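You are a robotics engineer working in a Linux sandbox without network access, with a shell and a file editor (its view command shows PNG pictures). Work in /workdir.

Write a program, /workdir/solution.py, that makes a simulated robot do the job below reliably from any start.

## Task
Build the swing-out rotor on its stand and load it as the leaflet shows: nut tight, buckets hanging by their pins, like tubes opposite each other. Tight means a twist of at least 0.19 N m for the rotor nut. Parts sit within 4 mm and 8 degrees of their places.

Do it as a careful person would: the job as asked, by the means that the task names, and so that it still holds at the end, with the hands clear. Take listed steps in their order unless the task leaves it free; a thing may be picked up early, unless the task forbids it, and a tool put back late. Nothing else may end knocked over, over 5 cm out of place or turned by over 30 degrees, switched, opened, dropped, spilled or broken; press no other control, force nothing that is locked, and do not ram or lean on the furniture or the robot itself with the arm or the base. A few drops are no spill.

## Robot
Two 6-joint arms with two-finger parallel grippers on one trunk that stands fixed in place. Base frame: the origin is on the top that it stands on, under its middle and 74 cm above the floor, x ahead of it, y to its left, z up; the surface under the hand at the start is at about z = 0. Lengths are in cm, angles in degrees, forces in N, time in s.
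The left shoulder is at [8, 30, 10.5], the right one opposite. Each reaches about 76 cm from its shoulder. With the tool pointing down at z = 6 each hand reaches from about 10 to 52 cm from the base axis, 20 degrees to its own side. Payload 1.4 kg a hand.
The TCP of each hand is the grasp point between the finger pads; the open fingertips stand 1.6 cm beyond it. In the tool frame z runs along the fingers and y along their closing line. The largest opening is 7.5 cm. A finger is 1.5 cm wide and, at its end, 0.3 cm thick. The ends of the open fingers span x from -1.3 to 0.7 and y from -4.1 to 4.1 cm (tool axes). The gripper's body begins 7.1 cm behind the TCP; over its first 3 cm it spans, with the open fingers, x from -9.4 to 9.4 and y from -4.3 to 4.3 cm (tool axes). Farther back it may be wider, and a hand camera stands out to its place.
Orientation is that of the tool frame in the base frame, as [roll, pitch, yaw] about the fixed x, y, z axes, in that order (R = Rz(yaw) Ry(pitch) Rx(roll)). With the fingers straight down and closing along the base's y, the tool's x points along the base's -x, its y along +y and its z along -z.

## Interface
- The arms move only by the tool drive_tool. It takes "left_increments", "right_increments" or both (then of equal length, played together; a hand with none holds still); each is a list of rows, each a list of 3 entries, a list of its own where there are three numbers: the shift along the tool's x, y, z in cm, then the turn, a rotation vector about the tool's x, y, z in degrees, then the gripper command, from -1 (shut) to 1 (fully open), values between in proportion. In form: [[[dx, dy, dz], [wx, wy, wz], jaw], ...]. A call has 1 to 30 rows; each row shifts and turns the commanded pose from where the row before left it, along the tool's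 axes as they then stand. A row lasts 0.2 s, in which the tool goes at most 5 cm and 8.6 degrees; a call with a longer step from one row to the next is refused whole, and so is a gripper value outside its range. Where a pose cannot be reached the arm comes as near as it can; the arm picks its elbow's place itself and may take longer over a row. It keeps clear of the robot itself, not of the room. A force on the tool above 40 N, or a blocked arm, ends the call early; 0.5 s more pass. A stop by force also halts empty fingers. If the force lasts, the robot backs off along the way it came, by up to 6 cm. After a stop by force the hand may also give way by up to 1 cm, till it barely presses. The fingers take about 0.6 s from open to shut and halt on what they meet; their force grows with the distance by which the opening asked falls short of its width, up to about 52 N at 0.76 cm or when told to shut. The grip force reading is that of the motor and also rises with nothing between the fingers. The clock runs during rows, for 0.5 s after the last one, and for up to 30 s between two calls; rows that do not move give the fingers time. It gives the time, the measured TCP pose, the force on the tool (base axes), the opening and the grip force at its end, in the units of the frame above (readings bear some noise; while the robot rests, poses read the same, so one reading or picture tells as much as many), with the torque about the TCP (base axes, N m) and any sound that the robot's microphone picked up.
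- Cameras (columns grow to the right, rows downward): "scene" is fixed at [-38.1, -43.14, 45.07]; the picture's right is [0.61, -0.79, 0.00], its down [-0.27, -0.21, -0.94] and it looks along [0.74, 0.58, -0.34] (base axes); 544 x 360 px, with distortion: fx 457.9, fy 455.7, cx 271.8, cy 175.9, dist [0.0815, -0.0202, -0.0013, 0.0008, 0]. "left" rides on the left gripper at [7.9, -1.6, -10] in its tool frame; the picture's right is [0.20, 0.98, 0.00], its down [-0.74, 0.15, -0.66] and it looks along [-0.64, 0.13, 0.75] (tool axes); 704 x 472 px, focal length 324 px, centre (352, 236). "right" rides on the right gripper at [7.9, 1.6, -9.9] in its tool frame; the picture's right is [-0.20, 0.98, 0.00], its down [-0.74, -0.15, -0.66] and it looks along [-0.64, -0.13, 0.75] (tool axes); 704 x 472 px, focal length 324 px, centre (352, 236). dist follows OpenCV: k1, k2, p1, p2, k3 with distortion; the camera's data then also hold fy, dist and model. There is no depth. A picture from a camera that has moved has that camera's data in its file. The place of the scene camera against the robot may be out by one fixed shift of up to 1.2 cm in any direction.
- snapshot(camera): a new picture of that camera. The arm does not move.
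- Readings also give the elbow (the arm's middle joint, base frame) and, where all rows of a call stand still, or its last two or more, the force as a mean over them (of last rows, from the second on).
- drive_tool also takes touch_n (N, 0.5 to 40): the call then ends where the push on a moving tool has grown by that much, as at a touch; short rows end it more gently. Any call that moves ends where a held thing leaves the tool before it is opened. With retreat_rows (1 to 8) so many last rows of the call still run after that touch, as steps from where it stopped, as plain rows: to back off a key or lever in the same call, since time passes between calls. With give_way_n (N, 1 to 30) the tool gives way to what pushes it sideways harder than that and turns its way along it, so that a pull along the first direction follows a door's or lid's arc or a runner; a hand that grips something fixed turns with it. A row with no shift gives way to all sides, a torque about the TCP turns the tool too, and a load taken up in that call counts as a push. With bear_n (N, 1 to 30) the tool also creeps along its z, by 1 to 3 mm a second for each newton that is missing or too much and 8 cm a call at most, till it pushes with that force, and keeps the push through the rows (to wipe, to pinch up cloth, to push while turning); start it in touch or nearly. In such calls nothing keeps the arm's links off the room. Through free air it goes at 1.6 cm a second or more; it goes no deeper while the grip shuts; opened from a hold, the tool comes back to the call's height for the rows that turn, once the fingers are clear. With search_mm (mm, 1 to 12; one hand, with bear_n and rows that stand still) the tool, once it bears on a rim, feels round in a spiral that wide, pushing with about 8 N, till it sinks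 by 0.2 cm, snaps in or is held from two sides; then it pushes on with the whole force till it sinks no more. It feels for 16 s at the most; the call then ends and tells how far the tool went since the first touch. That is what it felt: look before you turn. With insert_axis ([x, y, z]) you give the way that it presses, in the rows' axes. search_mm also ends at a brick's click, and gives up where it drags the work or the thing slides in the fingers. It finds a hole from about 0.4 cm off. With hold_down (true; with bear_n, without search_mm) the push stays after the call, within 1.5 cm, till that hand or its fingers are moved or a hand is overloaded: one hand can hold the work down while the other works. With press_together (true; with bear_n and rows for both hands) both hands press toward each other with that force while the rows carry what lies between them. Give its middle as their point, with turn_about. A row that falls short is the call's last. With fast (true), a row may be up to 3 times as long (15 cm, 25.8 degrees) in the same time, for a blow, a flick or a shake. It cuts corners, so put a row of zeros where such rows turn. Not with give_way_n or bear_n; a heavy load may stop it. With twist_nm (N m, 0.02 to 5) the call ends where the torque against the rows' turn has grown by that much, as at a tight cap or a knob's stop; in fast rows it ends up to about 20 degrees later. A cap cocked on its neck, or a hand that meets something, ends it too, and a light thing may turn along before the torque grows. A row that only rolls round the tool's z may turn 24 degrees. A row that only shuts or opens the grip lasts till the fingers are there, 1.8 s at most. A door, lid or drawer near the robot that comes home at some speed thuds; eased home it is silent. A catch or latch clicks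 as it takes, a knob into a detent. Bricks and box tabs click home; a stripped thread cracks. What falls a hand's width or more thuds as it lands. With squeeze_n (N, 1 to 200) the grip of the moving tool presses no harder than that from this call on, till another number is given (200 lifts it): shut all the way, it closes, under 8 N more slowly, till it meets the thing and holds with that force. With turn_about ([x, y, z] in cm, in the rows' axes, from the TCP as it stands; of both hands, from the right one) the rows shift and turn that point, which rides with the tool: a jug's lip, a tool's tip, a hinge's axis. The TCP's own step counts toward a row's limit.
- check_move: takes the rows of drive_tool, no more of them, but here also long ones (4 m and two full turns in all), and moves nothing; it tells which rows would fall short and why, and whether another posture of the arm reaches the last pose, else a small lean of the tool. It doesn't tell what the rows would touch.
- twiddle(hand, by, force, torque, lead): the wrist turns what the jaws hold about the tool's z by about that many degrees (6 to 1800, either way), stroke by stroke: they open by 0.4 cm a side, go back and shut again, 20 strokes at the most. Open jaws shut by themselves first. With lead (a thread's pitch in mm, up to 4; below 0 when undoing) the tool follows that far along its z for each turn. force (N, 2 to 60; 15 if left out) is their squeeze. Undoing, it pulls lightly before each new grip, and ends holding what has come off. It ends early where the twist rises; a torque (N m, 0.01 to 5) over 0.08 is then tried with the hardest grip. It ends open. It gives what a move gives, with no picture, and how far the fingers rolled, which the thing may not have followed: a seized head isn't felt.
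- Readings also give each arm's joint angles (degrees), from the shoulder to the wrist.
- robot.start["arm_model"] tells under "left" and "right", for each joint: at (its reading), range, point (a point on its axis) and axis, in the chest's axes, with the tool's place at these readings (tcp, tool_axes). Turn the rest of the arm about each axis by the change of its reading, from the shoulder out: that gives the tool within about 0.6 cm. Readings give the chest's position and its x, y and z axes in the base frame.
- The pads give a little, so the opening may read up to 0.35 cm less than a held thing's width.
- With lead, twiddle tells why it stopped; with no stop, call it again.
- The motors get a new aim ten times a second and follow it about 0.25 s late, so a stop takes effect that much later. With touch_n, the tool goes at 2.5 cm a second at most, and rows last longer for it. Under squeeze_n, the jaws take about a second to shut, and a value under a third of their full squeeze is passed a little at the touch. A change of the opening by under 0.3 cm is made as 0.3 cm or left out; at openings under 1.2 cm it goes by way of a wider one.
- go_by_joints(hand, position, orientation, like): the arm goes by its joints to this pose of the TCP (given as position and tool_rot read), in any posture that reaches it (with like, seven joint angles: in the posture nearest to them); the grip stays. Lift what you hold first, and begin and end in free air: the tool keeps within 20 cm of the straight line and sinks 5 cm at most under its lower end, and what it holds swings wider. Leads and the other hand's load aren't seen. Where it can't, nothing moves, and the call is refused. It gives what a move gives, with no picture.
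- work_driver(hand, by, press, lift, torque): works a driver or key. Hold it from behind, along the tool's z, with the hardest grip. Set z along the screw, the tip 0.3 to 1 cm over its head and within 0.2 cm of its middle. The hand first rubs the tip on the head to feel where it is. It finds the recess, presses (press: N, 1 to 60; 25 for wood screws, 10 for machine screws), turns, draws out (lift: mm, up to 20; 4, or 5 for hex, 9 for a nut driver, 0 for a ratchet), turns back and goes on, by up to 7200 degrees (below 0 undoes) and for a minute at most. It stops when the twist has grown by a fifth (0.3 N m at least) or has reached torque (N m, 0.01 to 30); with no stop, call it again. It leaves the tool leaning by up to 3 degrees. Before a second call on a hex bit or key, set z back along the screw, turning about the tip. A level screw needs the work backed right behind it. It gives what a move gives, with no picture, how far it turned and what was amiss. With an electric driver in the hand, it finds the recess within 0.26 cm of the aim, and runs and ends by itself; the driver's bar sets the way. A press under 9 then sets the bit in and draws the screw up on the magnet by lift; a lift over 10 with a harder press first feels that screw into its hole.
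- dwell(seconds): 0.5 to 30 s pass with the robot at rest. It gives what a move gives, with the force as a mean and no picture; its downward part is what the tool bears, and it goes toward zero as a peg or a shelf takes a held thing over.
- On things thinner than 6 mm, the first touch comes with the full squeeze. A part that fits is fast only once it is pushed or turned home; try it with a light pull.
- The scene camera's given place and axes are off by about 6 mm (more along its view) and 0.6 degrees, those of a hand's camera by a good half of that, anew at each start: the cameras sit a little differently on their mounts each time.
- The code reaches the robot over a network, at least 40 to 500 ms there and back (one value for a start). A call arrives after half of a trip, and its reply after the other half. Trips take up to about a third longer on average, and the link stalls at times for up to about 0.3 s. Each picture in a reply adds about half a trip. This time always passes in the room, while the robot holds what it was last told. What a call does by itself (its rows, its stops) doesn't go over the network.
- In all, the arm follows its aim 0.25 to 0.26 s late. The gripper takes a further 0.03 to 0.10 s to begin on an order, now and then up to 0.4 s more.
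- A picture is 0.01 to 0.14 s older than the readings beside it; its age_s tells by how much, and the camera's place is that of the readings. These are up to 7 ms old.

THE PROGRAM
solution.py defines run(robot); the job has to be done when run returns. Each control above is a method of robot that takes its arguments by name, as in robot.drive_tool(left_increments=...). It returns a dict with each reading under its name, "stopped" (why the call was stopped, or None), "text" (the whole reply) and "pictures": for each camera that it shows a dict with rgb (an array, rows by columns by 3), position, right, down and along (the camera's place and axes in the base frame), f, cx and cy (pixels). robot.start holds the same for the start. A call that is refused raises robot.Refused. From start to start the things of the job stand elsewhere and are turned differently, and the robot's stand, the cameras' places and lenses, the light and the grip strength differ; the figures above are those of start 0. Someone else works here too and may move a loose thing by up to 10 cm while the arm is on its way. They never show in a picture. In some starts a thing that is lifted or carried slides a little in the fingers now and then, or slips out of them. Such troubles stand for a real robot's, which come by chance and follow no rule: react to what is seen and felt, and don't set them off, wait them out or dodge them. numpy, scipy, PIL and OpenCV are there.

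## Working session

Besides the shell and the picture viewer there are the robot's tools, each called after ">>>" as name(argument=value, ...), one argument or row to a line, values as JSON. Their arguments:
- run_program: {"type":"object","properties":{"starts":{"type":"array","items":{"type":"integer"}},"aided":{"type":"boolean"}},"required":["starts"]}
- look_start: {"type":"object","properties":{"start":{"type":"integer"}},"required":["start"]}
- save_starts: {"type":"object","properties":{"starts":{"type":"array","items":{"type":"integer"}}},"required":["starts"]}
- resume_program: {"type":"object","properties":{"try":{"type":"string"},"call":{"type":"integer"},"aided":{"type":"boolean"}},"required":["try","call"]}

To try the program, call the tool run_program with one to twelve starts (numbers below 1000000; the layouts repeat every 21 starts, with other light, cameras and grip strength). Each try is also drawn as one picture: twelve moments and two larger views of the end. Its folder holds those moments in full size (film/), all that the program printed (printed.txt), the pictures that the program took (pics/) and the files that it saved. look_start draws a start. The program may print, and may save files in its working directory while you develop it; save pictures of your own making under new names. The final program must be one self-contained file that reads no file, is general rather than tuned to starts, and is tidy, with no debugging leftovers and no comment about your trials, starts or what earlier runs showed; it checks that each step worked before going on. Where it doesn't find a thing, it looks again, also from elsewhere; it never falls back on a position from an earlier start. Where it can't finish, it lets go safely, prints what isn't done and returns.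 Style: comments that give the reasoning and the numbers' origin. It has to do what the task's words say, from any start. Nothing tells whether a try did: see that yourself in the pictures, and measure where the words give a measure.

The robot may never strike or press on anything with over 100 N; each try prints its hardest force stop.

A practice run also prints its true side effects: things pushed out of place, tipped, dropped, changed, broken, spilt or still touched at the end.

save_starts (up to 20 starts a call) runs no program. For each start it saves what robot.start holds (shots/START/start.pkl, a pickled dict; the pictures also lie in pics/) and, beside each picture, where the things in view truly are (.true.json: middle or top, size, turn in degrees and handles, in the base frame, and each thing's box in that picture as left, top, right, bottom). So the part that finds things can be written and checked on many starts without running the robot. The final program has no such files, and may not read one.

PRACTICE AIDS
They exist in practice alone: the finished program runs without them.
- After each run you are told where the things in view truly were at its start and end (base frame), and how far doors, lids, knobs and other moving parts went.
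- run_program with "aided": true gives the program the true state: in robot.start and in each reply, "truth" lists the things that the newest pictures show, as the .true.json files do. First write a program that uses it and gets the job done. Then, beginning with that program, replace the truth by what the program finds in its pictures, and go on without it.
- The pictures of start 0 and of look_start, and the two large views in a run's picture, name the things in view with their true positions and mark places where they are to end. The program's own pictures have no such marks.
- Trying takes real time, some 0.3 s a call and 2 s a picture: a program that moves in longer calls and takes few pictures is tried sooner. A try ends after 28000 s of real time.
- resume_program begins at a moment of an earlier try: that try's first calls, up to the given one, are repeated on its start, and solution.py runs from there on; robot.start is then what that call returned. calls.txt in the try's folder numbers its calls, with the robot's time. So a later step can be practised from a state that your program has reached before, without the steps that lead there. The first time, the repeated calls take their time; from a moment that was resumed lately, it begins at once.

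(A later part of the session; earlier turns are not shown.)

```bash
cd /workdir && ls -la . src tools runs && wc -l src/*.py && cat src/a_base.py src/b_shapes.py
```

```text
.:
total 136
drwxr-xr-x  9 agent agent  4096 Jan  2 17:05 .
drwxr-xr-x 22 root  root   4096 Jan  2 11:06 ..
drwxr-xr-x  2 agent agent  4096 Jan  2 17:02 old
drwxr-xr-x  2 agent agent  4096 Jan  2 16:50 pics
drwxr-xr-x 22 agent agent  4096 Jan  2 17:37 runs
drwxr-xr-x 22 agent agent  4096 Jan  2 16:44 shots
-rw-r--r--  1 agent agent 95561 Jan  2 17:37 solution.py
drwxr-xr-x  2 agent agent  4096 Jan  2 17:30 src
drwxr-xr-x  3 agent agent  4096 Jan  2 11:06 start0
drwxr-xr-x  2 agent agent  4096 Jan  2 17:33 tools

runs:
total 88
drwxr-xr-x 22 agent agent 4096 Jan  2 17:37 .
drwxr-xr-x  9 agent agent 4096 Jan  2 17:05 ..
drwxr-xr-x  3 agent agent 4096 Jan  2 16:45 002_start1
drwxr-xr-x  4 agent agent 4096 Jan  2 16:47 003_start9
drwxr-xr-x  4 agent agent 4096 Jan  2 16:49 004_start9
drwxr-xr-x  4 agent agent 4096 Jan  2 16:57 005_start9
drwxr-xr-x  4 agent agent 4096 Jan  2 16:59 006_start9
drwxr-xr-x  4 agent agent 4096 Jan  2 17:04 007_start21
drwxr-xr-x  4 agent agent 4096 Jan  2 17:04 007_start22
drwxr-xr-x  4 agent agent 4096 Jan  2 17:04 007_start23
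drwxr-xr-x  4 agent agent 4096 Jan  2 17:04 007_start24
drwxr-xr-x  4 agent agent 4096 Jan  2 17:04 007_start25
drwxr-xr-x  4 agent agent 4096 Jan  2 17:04 007_start26
drwxr-xr-x  4 agent agent 4096 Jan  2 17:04 007_start27
drwxr-xr-x  4 agent agent 4096 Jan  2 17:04 007_start28
drwxr-xr-x  4 agent agent 4096 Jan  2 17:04 007_start29
drwxr-xr-x  4 agent agent 4096 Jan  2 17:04 007_start30
drwxr-xr-x  4 agent agent 4096 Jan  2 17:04 007_start31
drwxr-xr-x  4 agent agent 4096 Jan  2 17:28 008_start11
drwxr-xr-x  4 agent agent 4096 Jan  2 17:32 009_start0
drwxr-xr-x  4 agent agent 4096 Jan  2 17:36 010_start0
drwxr-xr-x  4 agent agent 4096 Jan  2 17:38 011_start0

src:
total 128
drwxr-xr-x 2 agent agent  4096 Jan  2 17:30 .
drwxr-xr-x 9 agent agent  4096 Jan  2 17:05 ..
-rw-r--r-- 1 agent agent  4428 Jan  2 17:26 a_base.py
-rw-r--r-- 1 agent agent 11552 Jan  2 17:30 b_shapes.py
-rw-r--r-- 1 agent agent 13546 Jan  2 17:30 c_picture.py
-rw-r--r-- 1 agent agent  3280 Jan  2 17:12 e_kin.py
-rw-r--r-- 1 agent agent 16995 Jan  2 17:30 f_map.py
-rw-r--r-- 1 agent agent  4915 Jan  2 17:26 g_arm.py
-rw-r--r-- 1 agent agent  9480 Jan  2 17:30 h_plan.py
-rw-r--r-- 1 agent agent  8321 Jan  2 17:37 i_look.py
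-rw-r--r-- 1 agent agent 17202 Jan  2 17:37 j_job.py
-rw-r--r-- 1 agent agent  1620 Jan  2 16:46 kin0.py
-rw-r--r-- 1 agent agent  3900 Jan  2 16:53 vis0.py

tools:
total 68
drwxr-xr-x 2 agent agent 4096 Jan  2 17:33 .
drwxr-xr-x 9 agent agent 4096 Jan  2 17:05 ..
-rw-r--r-- 1 agent agent 2615 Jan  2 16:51 boxpose.py
-rw-r--r-- 1 agent agent  367 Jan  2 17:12 build.py
-rw-r--r-- 1 agent agent  875 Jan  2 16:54 dims.json
-rw-r--r-- 1 agent agent 6538 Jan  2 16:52 dims.py
-rw-r--r-- 1 agent agent  882 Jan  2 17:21 env.py
-rw-r--r-- 1 agent agent 1762 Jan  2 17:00 fing.py
-rw-r--r-- 1 agent agent 5830 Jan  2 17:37 foot.py
-rw-r--r-- 1 agent agent 1607 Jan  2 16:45 layouts.py
-rw-r--r-- 1 agent agent  892 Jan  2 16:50 mont.py
-rw-r--r-- 1 agent agent 1611 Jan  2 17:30 replay.py
-rw-r--r-- 1 agent agent 1352 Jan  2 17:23 t_cal.py
-rw-r--r-- 1 agent agent 2478 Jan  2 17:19 t_map.py
-rw-r--r-- 1 agent agent 1116 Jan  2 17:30 t_plan.py
  138 src/a_base.py
  221 src/b_shapes.py
  240 src/c_picture.py
   60 src/e_kin.py
  342 src/f_map.py
   96 src/g_arm.py
  166 src/h_plan.py
  166 src/i_look.py
  332 src/j_job.py
   31 src/kin0.py
   75 src/vis0.py
 1867 total
"""Builds the swing-out rotor on its stand and loads it.

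The leaflet's order: collar, rotor, washer, nut (tight), four buckets, four sleeves, four tubes
with like tubes opposite each other.

The arms' readings are some degrees off, and the fits are a fraction of a millimetre wide, so all
is measured by the hand cameras: models of the parts are fitted to the edges in each picture, and
one Kalman filter keeps the places of the parts together with the errors of both arms. A held part
and its seat are measured in the same picture, where most of what is left of those errors cancels.

Lengths are in cm and angles in degrees. A pose is a 4 x 4 matrix in the base frame; a part's own
frame has its origin in the middle of its underside.
"""
import collections
import itertools
import math

import cv2
import numpy as np
from scipy.spatial.transform import Rotation

EYE3 = np.eye(3)
EX, EY, EZ = EYE3
inv = np.linalg.inv


def norm(v):
    return np.sqrt(np.einsum("...i,...i", v, v))


def unit(v):
    return v / (norm(v)[..., None] + 1e-12)


def wrap(angle, period=360.0):
    return (angle + period / 2) % period - period / 2


def rot(vector):
    """The matrix of a rotation vector."""
    return Rotation.from_rotvec(vector, degrees=True).as_matrix()


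def rotvec(matrix):
    return Rotation.from_matrix(matrix[..., :3, :3]).as_rotvec(degrees=True)


def pose(place=(0, 0, 0), axes=EYE3):
    place, axes = np.asarray(place, float), np.asarray(axes, float)
    out = np.zeros(np.broadcast_shapes(place.shape[:-1], axes.shape[:-2]) + (4, 4))
    out[..., :3, :3], out[..., :3, 3], out[..., 3, 3] = axes, place, 1
    return out


def upright(place, yaw=0.0):
    return pose(place, rot(yaw * EZ))


def raised(frame, height):
    return pose(np.multiply.outer(height, EZ)) @ frame


def about(point, vector):
    """The motion that turns by a rotation vector about a point."""
    turn = rot(vector)
    return pose(point - turn @ point, turn)


def carry(frame, points):
    """Points given in a frame (or in each of several), in the frame's parent."""
    points = np.asarray(points, float)
    if frame.ndim == 2:
        return points @ frame[:3, :3].T + frame[:3, 3]
    return points @ frame[:, :3, :3].transpose(0, 2, 1) + frame[:, None, :3, 3]


def nudged(frame, step, pivot):
    """A pose shifted by step[:3] and turned by step[3:] about the pivot."""
    return pose(step[:3]) @ about(pivot, step[3:]) @ frame


def step_between(old, new, pivot):
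    """The step that nudged() needs to get from one pose to the other."""
    motion = new @ inv(old)
    return np.r_[carry(motion, pivot) - pivot, rotvec(motion)]


def lever(arm):
    """Turns a step about one point into the same step about a point that lies `arm` from it."""
    out = np.tile(np.eye(6), (*np.shape(arm)[:-1], 1, 1))
    out[..., :3, 3:] = np.radians(np.cross(np.asarray(arm)[..., None, :], EYE3))
    return out


def in_axes(frame):
    """Turns a step in a frame's own axes into the same step in its parent's axes."""
    out = np.zeros((*frame.shape[:-2], 6, 6))
    out[..., :3, :3] = out[..., 3:, 3:] = frame[..., :3, :3]
    return out


def between(old, new, shift=3.0, turn=6.0):
    """Poses on the straight way to a new one, at most this shift and turn apart."""
    step = step_between(old, new, old[:3, 3])
    count = int(max(norm(step[:3]) / shift, norm(step[3:]) / turn)) + 1
    return [nudged(old, step * (k + 1) / count, old[:3, 3]) for k in range(count)]


def yaw_of(frame):
    return math.degrees(math.atan2(frame[1, 0], frame[0, 0]))


def tilt_of(frame):
    return math.degrees(math.acos(np.clip(frame[2, 2], -1, 1)))


def heading(yaw):
    yaw = np.radians(yaw)
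    return np.stack([np.cos(yaw), np.sin(yaw), 0 * yaw], -1)


def hand_axes(yaw, pitch):
    """Tool axes with a level closing line and the fingers `pitch` ahead of straight down."""
    yaw, pitch = np.broadcast_arrays(yaw, np.radians(pitch))
    ahead, sin, cos = heading(yaw), np.sin(pitch)[..., None], np.cos(pitch)[..., None]
    return np.stack([-cos * ahead - sin * EZ, heading(yaw + 90), sin * ahead - cos * EZ], -1)


def hand_angles(frame):
    """Yaw and pitch of a tool pose, as hand_axes() takes them."""
    yaw = math.degrees(math.atan2(-frame[0, 1], frame[1, 1]))
    return yaw, math.degrees(math.atan2(frame[:3, 2] @ heading(yaw), -frame[2, 2]))


class Trouble(Exception):
    """A step did not work; it may be tried again."""


# ---------------------------------------------------------------------------- the parts' shapes
# The sizes were measured in close-up pictures of the parts.

def ring(radius, z, count, start=0.0, sweep=360.0):
    return radius * heading(start + sweep * (np.arange(count) + 0.5) / count) + z * EZ


def corners(half_x, half_y, z):
    return [(x * half_x, y * half_y, z) for x, y in ((1, 1), (-1, 1), (-1, -1), (1, -1), (1, 1))]


def slab(start, way, low, high):
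    """Where a ray enters and leaves the space between two parallel planes."""
    way = np.where(abs(way) < 1e-9, 1e-9, way)
    a, b = (low - start) / way, (high - start) / way
    return np.minimum(a, b), np.maximum(a, b)


class Shape:
    """A kind of part: its edges, the solids that hide what lies behind it, and its colour."""

    def __init__(self, name, count, radius, height, colour=None, period=0.0, spacing=0.1):
        self.name, self.count, self.radius, self.height = name, count, radius, height
        self.colour = colour  # ranges of log(R/G), log(B/G) and log(G), against the table's
        self.period = period  # the turn after which it looks the same again; 0 if it is round
        self.spacing = spacing
        self.middle = height / 2 * EZ
        self.fixed = np.zeros((0, 7))  # point, tangent, and 1 for an edge that shows the turn
        self.walls, self.drums, self.boxes = [], np.zeros((0, 3)), np.zeros((0, 2, 3))
        self.inside = self.outside = None

    def circle(self, radius, z, frame=np.eye(4), keyed=False):
        points = ring(radius, 0, int(2 * math.pi * radius / self.spacing))
        tangents = unit(np.cross(EZ, points)) @ frame[:3, :3].T
        self.fixed = np.r_[self.fixed, np.c_[carry(frame, points + z * EZ), tangents,
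                                             np.full(len(points), keyed)]]
        return self

    def samples(self, a, b, keyed):
        count = max(2, int(norm(b - a) / self.spacing))
        return np.c_[a + np.outer((np.arange(count) + 0.5) / count, b - a),
                     np.tile([*unit(b - a), keyed], (count, 1))]

    def path(self, points, yaw=0.0):
        points = carry(upright((0, 0, 0), yaw), points)
        self.fixed = np.vstack([self.fixed, *(self.samples(a, b, True)
                                              for a, b in zip(points, points[1:]))])
        return self

    def drum(self, radius, low, high, rims=(True, True)):
        self.walls.append((radius, low, high, np.eye(4), False))
        self.drums = np.r_[self.drums, [(radius, low, high)]]
        for z in itertools.compress((low, high), rims):
            self.circle(radius, z)
        return self

    def box(self, low, high, yaw=0.0):
        ends = carry(upright((0, 0, 0), yaw), [low, high])
        self.boxes = np.r_[self.boxes, [[ends.min(0), ends.max(0)]]]
        return self

    def probes(self, inside, foot, head, bottom=0.0):
        """Points that show its colour and points that do not, for a view along its own x."""
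        sides = [(0, s * (r + 0.55), z) for s in (1, -1)
                 for r, z in np.linspace((foot, bottom), (head, self.height), 5)]
        self.inside = np.vstack([ring(r, z, 8) for r, z in inside])
        self.outside = np.r_[ring(head + 0.7, self.height, 5, -75, 150), sides,
                             ring(foot + 0.7, bottom, 5, 105, 150)]
        return self

    def edges(self, eye):
        """The fixed edges, and the outlines of the round walls as seen from the eye."""
        found = [self.fixed]
        for radius, low, high, frame, keyed in self.walls:
            x, y, _ = carry(inv(frame), eye)
            if math.hypot(x, y) > radius:
                graze = math.acos(radius / math.hypot(x, y))
                for foot in radius * heading(np.degrees(math.atan2(y, x) + np.r_[graze, -graze])):
                    found.append(self.samples(*carry(frame, foot + np.outer((low, high), EZ)),
                                              keyed))
        return np.vstack(found)

    def hides(self, points, eye, margin):
        """Which points its solids, grown by the margin, hide from the eye."""
        way = eye - points
        radius, low, high = self.drums.T[:, :, None]
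        a = (way[:, :2] ** 2).sum(1) + 1e-12
        b = (points[:, :2] * way[:, :2]).sum(1)
        root = b * b - a * ((points[:, :2] ** 2).sum(1) - (radius + margin) ** 2)
        half = np.sqrt(np.maximum(root, 0))
        enter, leave = slab(points[:, 2], way[:, 2], low - margin, high + margin)
        hidden = (np.maximum(np.maximum(enter, (-b - half) / a), 0)
                  < np.minimum(np.minimum(leave, (half - b) / a), 1)).any(0)
        enter, leave = slab(points, way, self.boxes[:, :1] - margin, self.boxes[:, 1:] + margin)
        return hidden | (np.maximum(enter.max(2), 0) < np.minimum(leave.min(2), 1)).any(0)

    def distance(self, points):
        """How far points in its own frame are from its solids."""
        radius, low, high = self.drums.T[:, :, None]
        beyond = np.stack([norm(points[:, :2]) - radius,
                           np.maximum(low - points[:, 2], points[:, 2] - high)], -1)
        past = np.maximum(self.boxes[:, :1] - points, points - self.boxes[:, 1:])
        return np.r_[norm(np.maximum(beyond, 0)), norm(np.maximum(past, 0))].min(0)


SHOULDER, SHAFT_TOP, STUD_TOP = 6.6, 10.25, 12.5  # heights on the stand
FORK_RADIUS, FORK_FLOOR, PIN_HEIGHT, PIN_RADIUS = 6.36, 0.45, 5.8, 0.3
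PALE = ((0.018, 0.09), (0.0, 0.09))  # bare metal is neutral, and the table a little green


def make_stand():
    stand = Shape("stand", 1, 6.2, STUD_TOP, ((-0.14, 0.05), (0.05, 0.24), (-1.6, -0.5)), 90)
    stand.drum(6.2, 0, 1.2).circle(5.8, 1.62).drum(1.28, 2.9, SHOULDER + 0.05, (False, True))
    stand.drums = np.r_[stand.drums, [(5.8, 0, 1.6), (1.7, 0, 2.3)]]
    stand.drum(0.375, SHAFT_TOP, STUD_TOP - 0.1, (False, False)).circle(0.3, STUD_TOP)
    stand.box((-0.67, -0.67, SHOULDER), (0.67, 0.67, SHAFT_TOP))
    for yaw in range(0, 360, 90):
        stand.path([(0.67, 0.67, SHOULDER + 0.05), (0.67, 0.67, SHAFT_TOP)], yaw)
        for z in (SHOULDER + 0.05, SHAFT_TOP):
            stand.path([(0.67, -0.67, z), (0.67, 0.67, z)], yaw)
    stand.inside = np.r_[ring(5.7, 1.2, 16), ring(3, 1.6, 8), ring(0.7, 5.5, 4)]
    stand.outside = np.r_[ring(6.8, 1.4, 6, 20, 70), ring(6.8, 1.4, 6, -90, 70),
                          ring(6.8, 0, 12, 90, 180)]
    return stand


def make_rotor():
    rotor = Shape("rotor", 1, 8.2, 2.6, (*PALE, (-0.55, 0.35)), 90, 0.13)
    rotor.drum(1.78, 1.2, 2.55, (False, False)).circle(1.72, 2.6)
    rotor.box((-3.6, -3.6, 0), (3.6, 3.6, 1.18))
    inside, outside = [], []
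    for yaw in range(0, 360, 90):
        rotor.path([(0.725, -0.725, 2.6), (0.725, 0.725, 2.6)], yaw)
        rotor.path([(3.6, -1.9, 1.18), (3.6, 1.9, 1.18)], yaw)
        for y, (x0, x1) in itertools.product((2.455, -2.455), ((3.6, 5.89), (6.83, 7.7))):
            block = np.add(corners((x1 - x0) / 2, 0.358, 1.16), ((x0 + x1) / 2, y, 0))
            rotor.path(block if x0 > 4 else block[[2, 3, 0, 1]], yaw)
            rotor.box((x0, y - 0.35, 0), (x1, y + 0.35, 1.16), yaw)
        turn = upright((0, 0, 0), yaw)
        inside += [carry(turn, [(x, y, 0.8) for x in (2.6, 4.4, 5.4, 7.2) for y in (2.45, -2.45)])]
        outside += [carry(turn, [(5.2, 0, 0.6), (6.4, 0.9, 0.6), (6.4, -0.9, 0.6), (7.6, 0, 0.6),
                                 (4.5, 4.5, 0.6), (6.5, 4, 0.6), (6.5, -4, 0.6), (9, 2.45, 0.6)])]
    rotor.inside, rotor.outside = np.vstack(inside), np.vstack(outside)
    return rotor


def make_bucket():
    bucket = Shape("bucket", 4, 2.0, 8.0, ((-0.3, 0.3), (-0.3, 0.35), (-9, -0.8)), 180)
    bucket.drum(1.754, 0.1, 5.31, (True, False)).drum(2.0, 5.31, 8.0).circle(1.63, 8.0)
    for side in (90, -90):
        pin = pose(PIN_HEIGHT * EZ, rot(side * EX))
        bucket.walls.append((0.29, 2.0, 2.9, pin, True))
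        bucket.circle(0.29, 2.9, pin, keyed=True)
    bucket.box((-0.18, -2.85, PIN_HEIGHT - 0.18), (0.18, 2.85, PIN_HEIGHT + 0.18))
    return bucket.probes([(1.3, 0.7), (1.3, 3), (1.5, 5.5), (1.5, 7.7)], 1.75, 2.0)


def make_tube(name, colour):
    tube = Shape(name, 2, 1.1, 11.9, colour)
    tube.drum(1.08, 10.69, 11.9).drum(0.745, 2.0, 10.69, (False, False))
    tube.middle = 11.3 * EZ
    return tube.probes([(0.6, 11.0), (0.6, 11.7)], 1.0, 1.0, bottom=10.7)


def make_leaflet():
    """An easel whose printed face looks along its own -y and leans back by 20 degrees."""
    leaflet = Shape("leaflet", 1, 23.0, 26.5, ((0.032, 0.13), (-0.06, 0.05), (-0.6, 0.7)), 360, 0.4)
    foot, top = np.array([0, -9.65, 0.05]), np.array([0, 0, 26.5])

    def face(across, up):
        return foot + up * (top - foot) + across * EX

    leaflet.path([face(-21, 0.7), face(-21, 0), face(21, 0), face(21, 0.7)])
    for up in np.arange(0.05, 1, 0.1):
        leaflet.box((-21, -9.65 * (1 - up) + 0.5, 0), (21, 9.65 * (1 - up), 26.5 * up))
    return leaflet


YELLOW, RED = ((0.1, 0.45), (-1.6, -0.4)), ((0.55, 1.7), (-0.45, 0.15))
STAND, ROTOR, BUCKET, LEAFLET = make_stand(), make_rotor(), make_bucket(), make_leaflet()
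COLLAR = Shape("collar", 1, 1.7, 1.2, (*YELLOW, (-1.5, 0.1))).drum(1.7, 0, 1.2).circle(1.12, 1.2)
COLLAR.probes([(1.4, 1.2), (1.4, 0.7)], 1.7, 1.7)
WASHER = Shape("washer", 1, 1.5, 0.8, (*PALE, (-0.3, 0.9))).drum(1.5, 0, 0.8).circle(0.42, 0.8)
WASHER.probes([(1.1, 0.8), (0.8, 0.8)], 1.5, 1.5)
NUT = Shape("nut", 1, 1.6, 1.8, (*RED, (-2.4, -0.7))).drum(1.56, 0, 1.8).circle(0.39, 1.8)
NUT.probes([(1.1, 1.8), (1.1, 0.6)], 1.6, 1.6)
SLEEVE = Shape("sleeve", 4, 1.8, 8.6, ((-0.9, -0.18), (0.3, 0.9), (-2, 0.3)))
SLEEVE.drum(1.463, 0.2, 7.25, (False, False)).drum(1.8, 7.25, 8.6).circle(0.864, 8.6)
SLEEVE.probes([(1.0, 1), (1.0, 3.5), (1.0, 6), (1.35, 8.5)], 1.46, 1.8)
RED_TUBE = make_tube("red tube", (*RED, (-1.8, -0.3)))
YELLOW_TUBE = make_tube("yellow tube", (*YELLOW, (-0.7, 0.7)))
TUBES = (RED_TUBE, YELLOW_TUBE)
TUBE_FOOT, TUBE_SPACING = 0.6, 4.4  # in the rack
TABLE = Shape("table", 1, 0.0, 0.0, ((-0.04, 0.022), (-0.045, 0.035), (-0.7, 0.5)))
RACK = Shape("rack", 1, 9.5, 7.0).box((-9, -3.1, 0), (9, 3.1, 7))
PARTS = (STAND, SLEEVE, BUCKET, ROTOR, *TUBES, NUT, COLLAR, WASHER)

# How each part is held: its width there, the lowest height on it that the fingertips may reach
# (clear of the table, the rotor's plate, the fork or the bucket's rim), and the squeeze in N.
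Grip = collections.namedtuple("Grip", "width floor squeeze")
GRIPS = {COLLAR: Grip(3.4, 0.18, 20), ROTOR: Grip(3.6, 1.38, 35), WASHER: Grip(3.0, 0.14, 20),
         NUT: Grip(3.2, 0.25, 20), BUCKET: Grip(4.0, 6.55, 25), SLEEVE: Grip(3.6, 7.45, 20),
         RED_TUBE: Grip(2.2, 10.3, 14), YELLOW_TUBE: Grip(2.2, 10.3, 14)}

# The fingers in the tool frame, as (x, distance outward from the pad, z).
OPEN = 7.5
FINGER_OUTLINE = np.array([(-3.377, 0, -2.3), (-0.724, 0, 1.392), (0.498, 0, 1.502),
                           (0.65, 0.233, 1.431), (0.74, 0.668, -1.405), (0.851, 2.06, -5.0)])
FINGER_SOLIDS = (np.r_[FINGER_OUTLINE[:5], [(0.75, 0, -2.3)]],
                 np.r_[FINGER_OUTLINE[[0, 4, 5]], [(0.85, 2.45, -6.1), (0.75, 0, -6.8),
                                                   (-9, 0, -6.5), (-4, 2.45, -6.8)]],
                 np.array(list(itertools.product((-7.5, -1), (-4.9, 2.6), (-6.1, -7.5)))))


def on_fingers(points, gap):
    return [(points + gap / 2 * EY) * (1, side, 1) for side in (1, -1)]


FINGERS = Shape("fingers", 1, 8.0, 0.0, period=360)
FINGERS.path(on_fingers(FINGER_OUTLINE, OPEN)[0]).path(on_fingers(FINGER_OUTLINE, OPEN)[1])
```

```bash
cd /workdir && cat src/j_job.py
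```

```text
# ---------------------------------------------------------------------------- the job

class Seat(collections.namedtuple("Seat", "parent local entry mouth within")):
    """A place for a part, at `local` in the parent thing's frame (or on the table).

    The part passes over the parent when it is `entry` higher, and begins to fit at `mouth`
    higher, where it should be `within` that much of the middle.
    """

    @property
    def frame(self):
        """Upright under the mouth, even if the parent is a bucket that hangs a little askew."""
        frame = self.parent.frame @ self.local if self.parent else self.local
        return upright(carry(frame, self.mouth * EZ) - self.mouth * EZ, yaw_of(frame))

    @property
    def chain(self):
        thing, chain = self.parent, []
        while thing:
            chain.append(thing)
            thing = thing.parent
        return chain


ROTOR_LEVEL = SHOULDER + COLLAR.height
WASHER_LEVEL = ROTOR_LEVEL + ROTOR.height
NUT_LEVEL = WASHER_LEVEL + WASHER.height
SLEEVE_FLOOR, TUBE_FLOOR = 0.75, 0.5  # of a sleeve in its bucket, and of a tube in its sleeve
ORDER = ([COLLAR], [ROTOR], [WASHER], [NUT], [BUCKET], [SLEEVE], TUBES)
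HOVER = 1.4  # the room under a part, or under the fingertips, before they come down


def pick_lift(shape):
    """How high a hand stands over its grip to look, and to draw the part out."""
    return RACK.height + 1 if shape in TUBES else shape.height - GRIPS[shape].floor + HOVER


class Job(Lookout):
    def seats_for(self, shape):
        """The free seats for this kind of part, farthest first, as a hand reaches over the near."""
        world = self.world
        if shape is BUCKET:
            place = pose((FORK_RADIUS, 0, FORK_FLOOR + PIN_RADIUS - PIN_HEIGHT))
            seats = [Seat(world.of(ROTOR)[0], upright((0, 0, 0), yaw) @ place, 6.3, 1.0, 0.06)
                     for yaw in range(0, 360, 90)]
        elif shape is SLEEVE or shape in TUBES:
            holder, floor, within = ((BUCKET, SLEEVE_FLOOR, 0.06) if shape is SLEEVE
                                     else (SLEEVE, TUBE_FLOOR, 0.15))
            seats = [Seat(thing, pose(floor * EZ), holder.height - floor, holder.height - floor,
                          within) for thing in world.of(holder) if thing.seat]
        else:
            level, mouth, within = {COLLAR: (SHOULDER, SHAFT_TOP, 0.04),
                                    ROTOR: (ROTOR_LEVEL, SHAFT_TOP, 0.03),
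                                    WASHER: (WASHER_LEVEL, STUD_TOP, 0.04),
                                    NUT: (NUT_LEVEL, STUD_TOP, 0.04)}[shape]
            seats = [Seat(world.of(STAND)[0], pose(level * EZ), STUD_TOP - level, mouth - level,
                          within)]
        done = [thing for thing in world.of(*(TUBES if shape in TUBES else [shape])) if thing.seat]

        def allowed(seat):
            # Seats side by side are 9 cm apart, opposite ones 12.7. Like tubes go opposite.
            apart = [(norm(seat.frame[:2, 3] - thing.place[:2]), thing.shape) for thing in done]
            return all(distance > 4 and (shape not in TUBES or (distance > 11) == (other is shape))
                       for distance, other in apart)

        return sorted(filter(allowed, seats), key=self.nearness)

    def nearness(self, seat):
        return -norm(seat.frame[:3, 3] - self.arms[0].linkage.base)

    def merits(self, arm, thing, frame=None, seat=None):
        """The merit of each grip on a part: where it stands or would stand, or in a seat."""
        shape = thing.shape
        frame = seat.frame if seat else thing.frame if frame is None else frame
        lift = seat.entry + HOVER if seat else pick_lift(shape)
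        skip = [thing, seat.parent] if seat else [thing, thing.parent]
        return self.planner.merit(arm, grips_on(shape, frame), lift, GRIPS[shape].width + SLACK, skip)

    def free_spots(self, thing):
        """Spots on the table, clear of all else, to set a part down on."""
        radius = thing.shape.radius
        width = int(4 * radius + 8)
        table = cv2.blur(self.table, (width, width)).ravel()
        spots = TABLE_GRID[(table > -0.1) & (TABLE_GRID % 2 == 0).all(1)]
        for other in self.world.things:
            if other is not thing and other.parent is not self.arms[0] and other.parent is not self.arms[1]:
                low = other.shape.height if other.shape is not LEAFLET else 0
                points = carry(inv(other.frame), spots) * (1, 1, 0) + low / 8 * EZ
                spots = spots[other.shape.distance(points) > radius + 3.5 + 3 * (other.shape is STAND)]
        return spots[norm(spots - MAST_PLACE) > 14 + radius]

    def plan(self, thing, seat):
        """The best arm and grip for a part, and where it goes: to its seat, or first to a spot on
        the table for the other hand or a better grip. Returns merit, arm, grip and seat."""
        period = thing.shape.period if thing.turn_known else 0
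        picks = {arm: self.merits(arm, thing) for arm in self.arms}
        ends = {arm: over_turns(self.merits(arm, thing, seat=seat), period) for arm in self.arms}
        if thing.shape not in TUBES:  # the close fits need a view from above
            ends = {arm: np.where(PITCHES <= 42, end, -np.inf) for arm, end in ends.items()}
        options = [(picks[arm] + ends[arm], 0.0, arm, seat) for arm in self.arms]
        if thing.shape not in TUBES and max(option[0].max() for option in options) < 4:
            last = max(self.arms, key=lambda arm: ends[arm].max())
            spots = self.free_spots(thing)
            for arm in (arm for arm in self.arms if np.isfinite(picks[arm].max())):
                cost = sum((norm(spots - each.linkage.base * (1, 1, 0)) - best) ** 2
                           for each, best in ((last, 28), (arm, 33 + 10 * (arm is last))))
                for _ in range(min(5, len(spots))):
                    spot = spots[cost.argmin()]
                    cost[norm(spots - spot) < 5] = np.inf
                    there = {each: self.merits(each, thing, upright(spot)) for each in {arm, last}}
                    for k in range(int(period // 10) or 1):
                        put, take = (np.roll(there[each], -k, 0) if period else
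                                     over_turns(there[each], 0) for each in (arm, last))
                        options.append(((picks[arm] + over_turns(put, period)) / 2,
                                        (take + ends[last]).max() / 2 - 2.5, arm,
                                        Seat(None, upright(spot, YAWS[k]), 0.5, 0.0, 0.5)))
        merits, rest, arm, target = max(options, key=lambda option: option[0].max() + option[1])
        return merits.max() + rest, arm, np.unravel_index(merits.argmax(), merits.shape), target

    def inspect(self, thing, views):
        """Looks at a thing from close by, from different sides. Tells how often it was seen."""
        seen, used = 0, []
        for _ in range(views):
            top = thing.place + (thing.shape.height + 3) * EZ
            tools = pose(top, hand_axes(YAWS[:, None], PITCHES))
            merits = np.array([self.planner.merit(arm, tools, 1.3, OPEN, ()) for arm in self.arms])
            for yaw in used:
                merits -= 2 * np.exp(-(wrap(YAWS - yaw) / 35) ** 2)[:, None]
            if not np.isfinite(merits.max()):
                break
            arm, yaw, pitch = np.unravel_index(merits.argmax(), merits.shape)
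            used.append(YAWS[yaw])
            self.move(self.arms[arm], tools[yaw, pitch], OPEN)
            seen += bool(self.look(self.arms[arm], thing)[0])
        return seen

    def headroom(self, arm, tool, gap, least, *skip):
        """How far a hand can go straight up from a pose: at best until it is over all parts."""
        lifts = np.arange(least, max(12.5 - tool[2, 3], least + 0.5), 1.0)
        tools = raised(tool, lifts)
        free = (self.planner.leeway(arm, tools) > 2) & (self.planner.room(arm, tools, gap, None, skip) > 0.5)
        return lifts[max(np.cumprod(free).sum() - 1, 0)]

    def pick(self, arm, thing, grip):
        """Takes a part. Returns False, with empty hand, if it stands otherwise than planned."""
        shape, planned, turn_known = thing.shape, thing.frame, thing.turn_known
        width, _, squeeze = GRIPS[shape]
        low = shape.height - GRIPS[shape].floor + HOVER
        high = self.headroom(arm, grips_on(shape, planned)[grip], width + SLACK, pick_lift(shape), thing)
        for lift in [high] * (high > low + 2) + [low]:
            self.move(arm, raised(grips_on(shape, thing.frame)[grip], lift), width + SLACK)
            seen = self.look(arm, thing)[0]
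            if seen is False or (seen is None and lift == low):
                raise Trouble(f"the {shape.name} is not where it was")
            change = step_between(planned, thing.frame, thing.place)
            if (norm(change[:3]) > 1.2 or (shape.period and abs(change[5]) > 10)
                    or thing.turn_known != turn_known):
                return False
        if not turn_known:
            raise Trouble(f"the pins of the {shape.name} are not seen")
        for _ in range(3):
            goal = grips_on(shape, thing.frame)[grip]
            arm.arrive(goal, goal[:3, 3], 0.12, tries=2)
            if self.look(arm, thing)[0] is False:
                raise Trouble(f"the {shape.name} has moved away")
            miss = grips_on(shape, thing.frame)[grip][:3, 3] - arm.true()[:3, 3]
            if norm(miss[:2]) < 0.22 and abs(miss[2]) < 0.12:
                break
        local = inv(arm.true()) @ thing.frame
        arm.shut(squeeze)
        if abs(arm.gap - width + 0.1) > 0.45:
            raise Trouble(f"the fingers missed the {shape.name}")
        # The pads set the part midway between them, and parallel to them.
        held = carry(local, (GRIPS[shape].floor + 0.7) * EZ)
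        local = pose(-held[1] * EY) @ about(held, np.degrees(np.cross(local[:3, 2], EY)
                                                             * -local[1, 2])) @ local
        self.world.put(thing, arm, local, spread((0.06, 0.06, 0.05), (0.7, 0.7, 1.5)))
        arm.load, thing.seat = thing, None
        arm.rise(high)
        return True

    def bring(self, arm, seat):
        """Brings the held part over its seat. Returns the turn in which it is to sit there."""
        thing = arm.load
        turns = np.arange(0, 360, thing.shape.period or 10)
        tools = np.array([seat.frame @ upright((0, 0, 0), turn) @ inv(thing.local) for turn in turns])
        merits = self.planner.merit(arm, tools, seat.entry + HOVER, arm.gap + 1.0, [seat.parent])
        if not np.isfinite(merits.max()):
            raise Trouble(f"the {thing.shape.name} cannot be brought to its place in this grip")
        self.move(arm, raised(tools[merits.argmax()], seat.entry + HOVER))
        return upright((0, 0, 0), turns[merits.argmax()])

    def sight(self, arm, seat):
        """Measures the held part and its seat in one picture."""
        self.world.loosen(arm.load, spread(0.01, 0.2))
        seen = self.look(arm, arm.load, *seat.chain)
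        if not seen[0]:
            raise Trouble(f"the {arm.load.shape.name} is not seen in the hand")
        if seat.parent and not any(seen[1:]):
            raise Trouble(f"the {seat.parent.shape.name} is not where it was")

    def line_up(self, arm, seat, turn, height):
        """Holds the part this high over its seat, and corrects until a picture agrees."""
        for _ in range(4):
            wanted = raised(seat.frame @ turn, height)
            arm.arrive(wanted @ inv(arm.load.local), wanted[:3, 3], seat.within)
            self.sight(arm, seat)
            miss = step_between(arm.load.frame, raised(seat.frame @ turn, height), arm.load.place)
            twist = abs(miss[5]) if arm.load.shape.period else 0
            if norm(miss[:2]) < 1.3 * seat.within and norm(miss[3:5]) < 1.5 and twist < 1:
                break

    def height_over(self, arm, seat):
        return arm.load.place[2] - seat.frame[2, 3]

    def lower(self, arm, seat, level):
        """Lowers the held part to a level over its seat. Tells if it got there."""
        start, aim = self.height_over(arm, seat), arm.aim
        for asked in np.linspace(start, level, int((start - level) / 1.3) + 2)[1:]:
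            arm.run([raised(aim, z - start) for z in
                     np.linspace(start + arm.aim[2, 3] - aim[2, 3], asked, 4)[1:]])
            # The arm gives way by 1 cm to 10 N, so a part that is held up is pressed gently.
            for size in (0.1, 0.2, 0.3, None):
                if self.height_over(arm, seat) < asked + 0.22:
                    break
                if size is None:
                    return False
                self.wiggle(arm, seat, size)
        return True

    def wiggle(self, arm, seat, size):
        """Feels round for the hole, rocking the part so that it does not jam."""
        aim, angles = arm.aim, np.arange(12) * 60.0
        rocked = arm.shake(aim, arm.load.place, 1.2 * np.sin(np.radians(angles * 1.5 + 45)))
        arm.run([*(pose(size * heading(angle)) @ each for angle, each in zip(angles, rocked)), aim])

    def insert(self, arm, seat):
        """Puts the held part into its seat."""
        turn = self.bring(arm, seat)
        self.sight(arm, seat)
        if seat.parent is None:
            self.line_up(arm, seat, turn, 0.5)
            self.lower(arm, seat, -0.1)
            return turn
        for _ in range(4):
            if seat.entry > seat.mouth + 1:
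                self.line_up(arm, seat._replace(within=0.12), turn, seat.entry + 0.3)
            self.line_up(arm, seat, turn, seat.mouth + 0.25)
            if arm.load.shape is NUT:
                return turn
            if self.lower(arm, seat, max(seat.mouth - 0.55, 0)) and self.lower(arm, seat, -0.05):
                return turn
            arm.rise(seat.mouth + 0.5 - self.height_over(arm, seat))
            self.sight(arm, seat)
        raise Trouble(f"the {arm.load.shape.name} does not go into its place")

    def let_go(self, arm, seat, turn):
        """Opens, draws back, and checks that the part sits where it should."""
        thing = arm.load
        arm.set_opening(arm.gap + 1.1)
        arm.load = None
        loose = {BUCKET: (2, 2, 1), SLEEVE: 0.7, ROTOR: (0.3, 0.3, 2)}.get(thing.shape, 1.0)
        if seat.parent:
            self.world.put(thing, seat.parent, seat.local @ turn, spread(0.07, loose))
        else:
            self.world.put(thing, None, seat.local @ turn, standing(thing.shape, 0.4))
        arm.rise(thing.shape.height - GRIPS[thing.shape].floor + HOVER)
        if not self.look(arm, thing, *seat.chain)[0]:
            raise Trouble(f"the {thing.shape.name} is not seen in its place")
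        if seat.parent:
            if norm(thing.local[:3, 3] - seat.local[:3, 3]) > 0.35:
                raise Trouble(f"the {thing.shape.name} does not sit right")
            thing.seat = seat

    def fit_one(self, shapes):
        """Brings one part of these kinds to its seat, or a step nearer to it."""
        pairs = [(thing, seat) for shape in shapes for seat in self.seats_for(shape)
                 for thing in self.world.of(shape) if not thing.seat]
        pairs.sort(key=lambda pair: (round(self.nearness(pair[1]), 1),
                                     norm(pair[0].place - self.arms[0].linkage.base)))
        for thing, seat in pairs:
            merit, arm, grip, target = self.plan(thing, seat)
            if np.isfinite(merit):
                break
        else:
            raise Trouble(f"no {shapes[0].name} can be reached")
        if self.pick(arm, thing, grip):
            turn = self.insert(arm, target)
            if thing.shape is NUT and target.parent:
                self.screw(arm, target)
            self.let_go(arm, target, turn)

    def recover(self):
        """After a trouble: lifts the hands clear, and puts down what one still holds."""
        for arm in self.arms:
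            if arm.parked:
                continue
            arm.run([arm.aim] * 3)
            thing = arm.load
            if thing and abs(arm.gap - GRIPS[thing.shape].width) > 0.6:
                self.lose(thing)
                arm.load = None
            if not arm.load and arm.opening == 0 and arm.gap > 0.4:
                arm.set_opening(arm.gap + 1.1)
            arm.rise(self.headroom(arm, arm.true(), arm.gap, 0.5, *self.world.of(*PARTS)))

    def count_done(self, shapes):
        return sum(bool(thing.seat) for thing in self.world.of(*shapes))

    def fit_all(self, shapes):
        troubles = 0
        while self.count_done(shapes) < sum(shape.count for shape in shapes):
            try:
                if troubles:
                    self.recover()
                self.search(shapes)
                self.fit_one(shapes)
            except Trouble as trouble:
                print(trouble)
                troubles += 1
                if troubles > 5:
                    raise

    def build(self):
        self.survey()
        self.inspect(self.world.of(STAND)[0], 2)
        for shapes in ORDER:
            self.fit_all(shapes)


def run(robot):
    Job(robot).build()
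```

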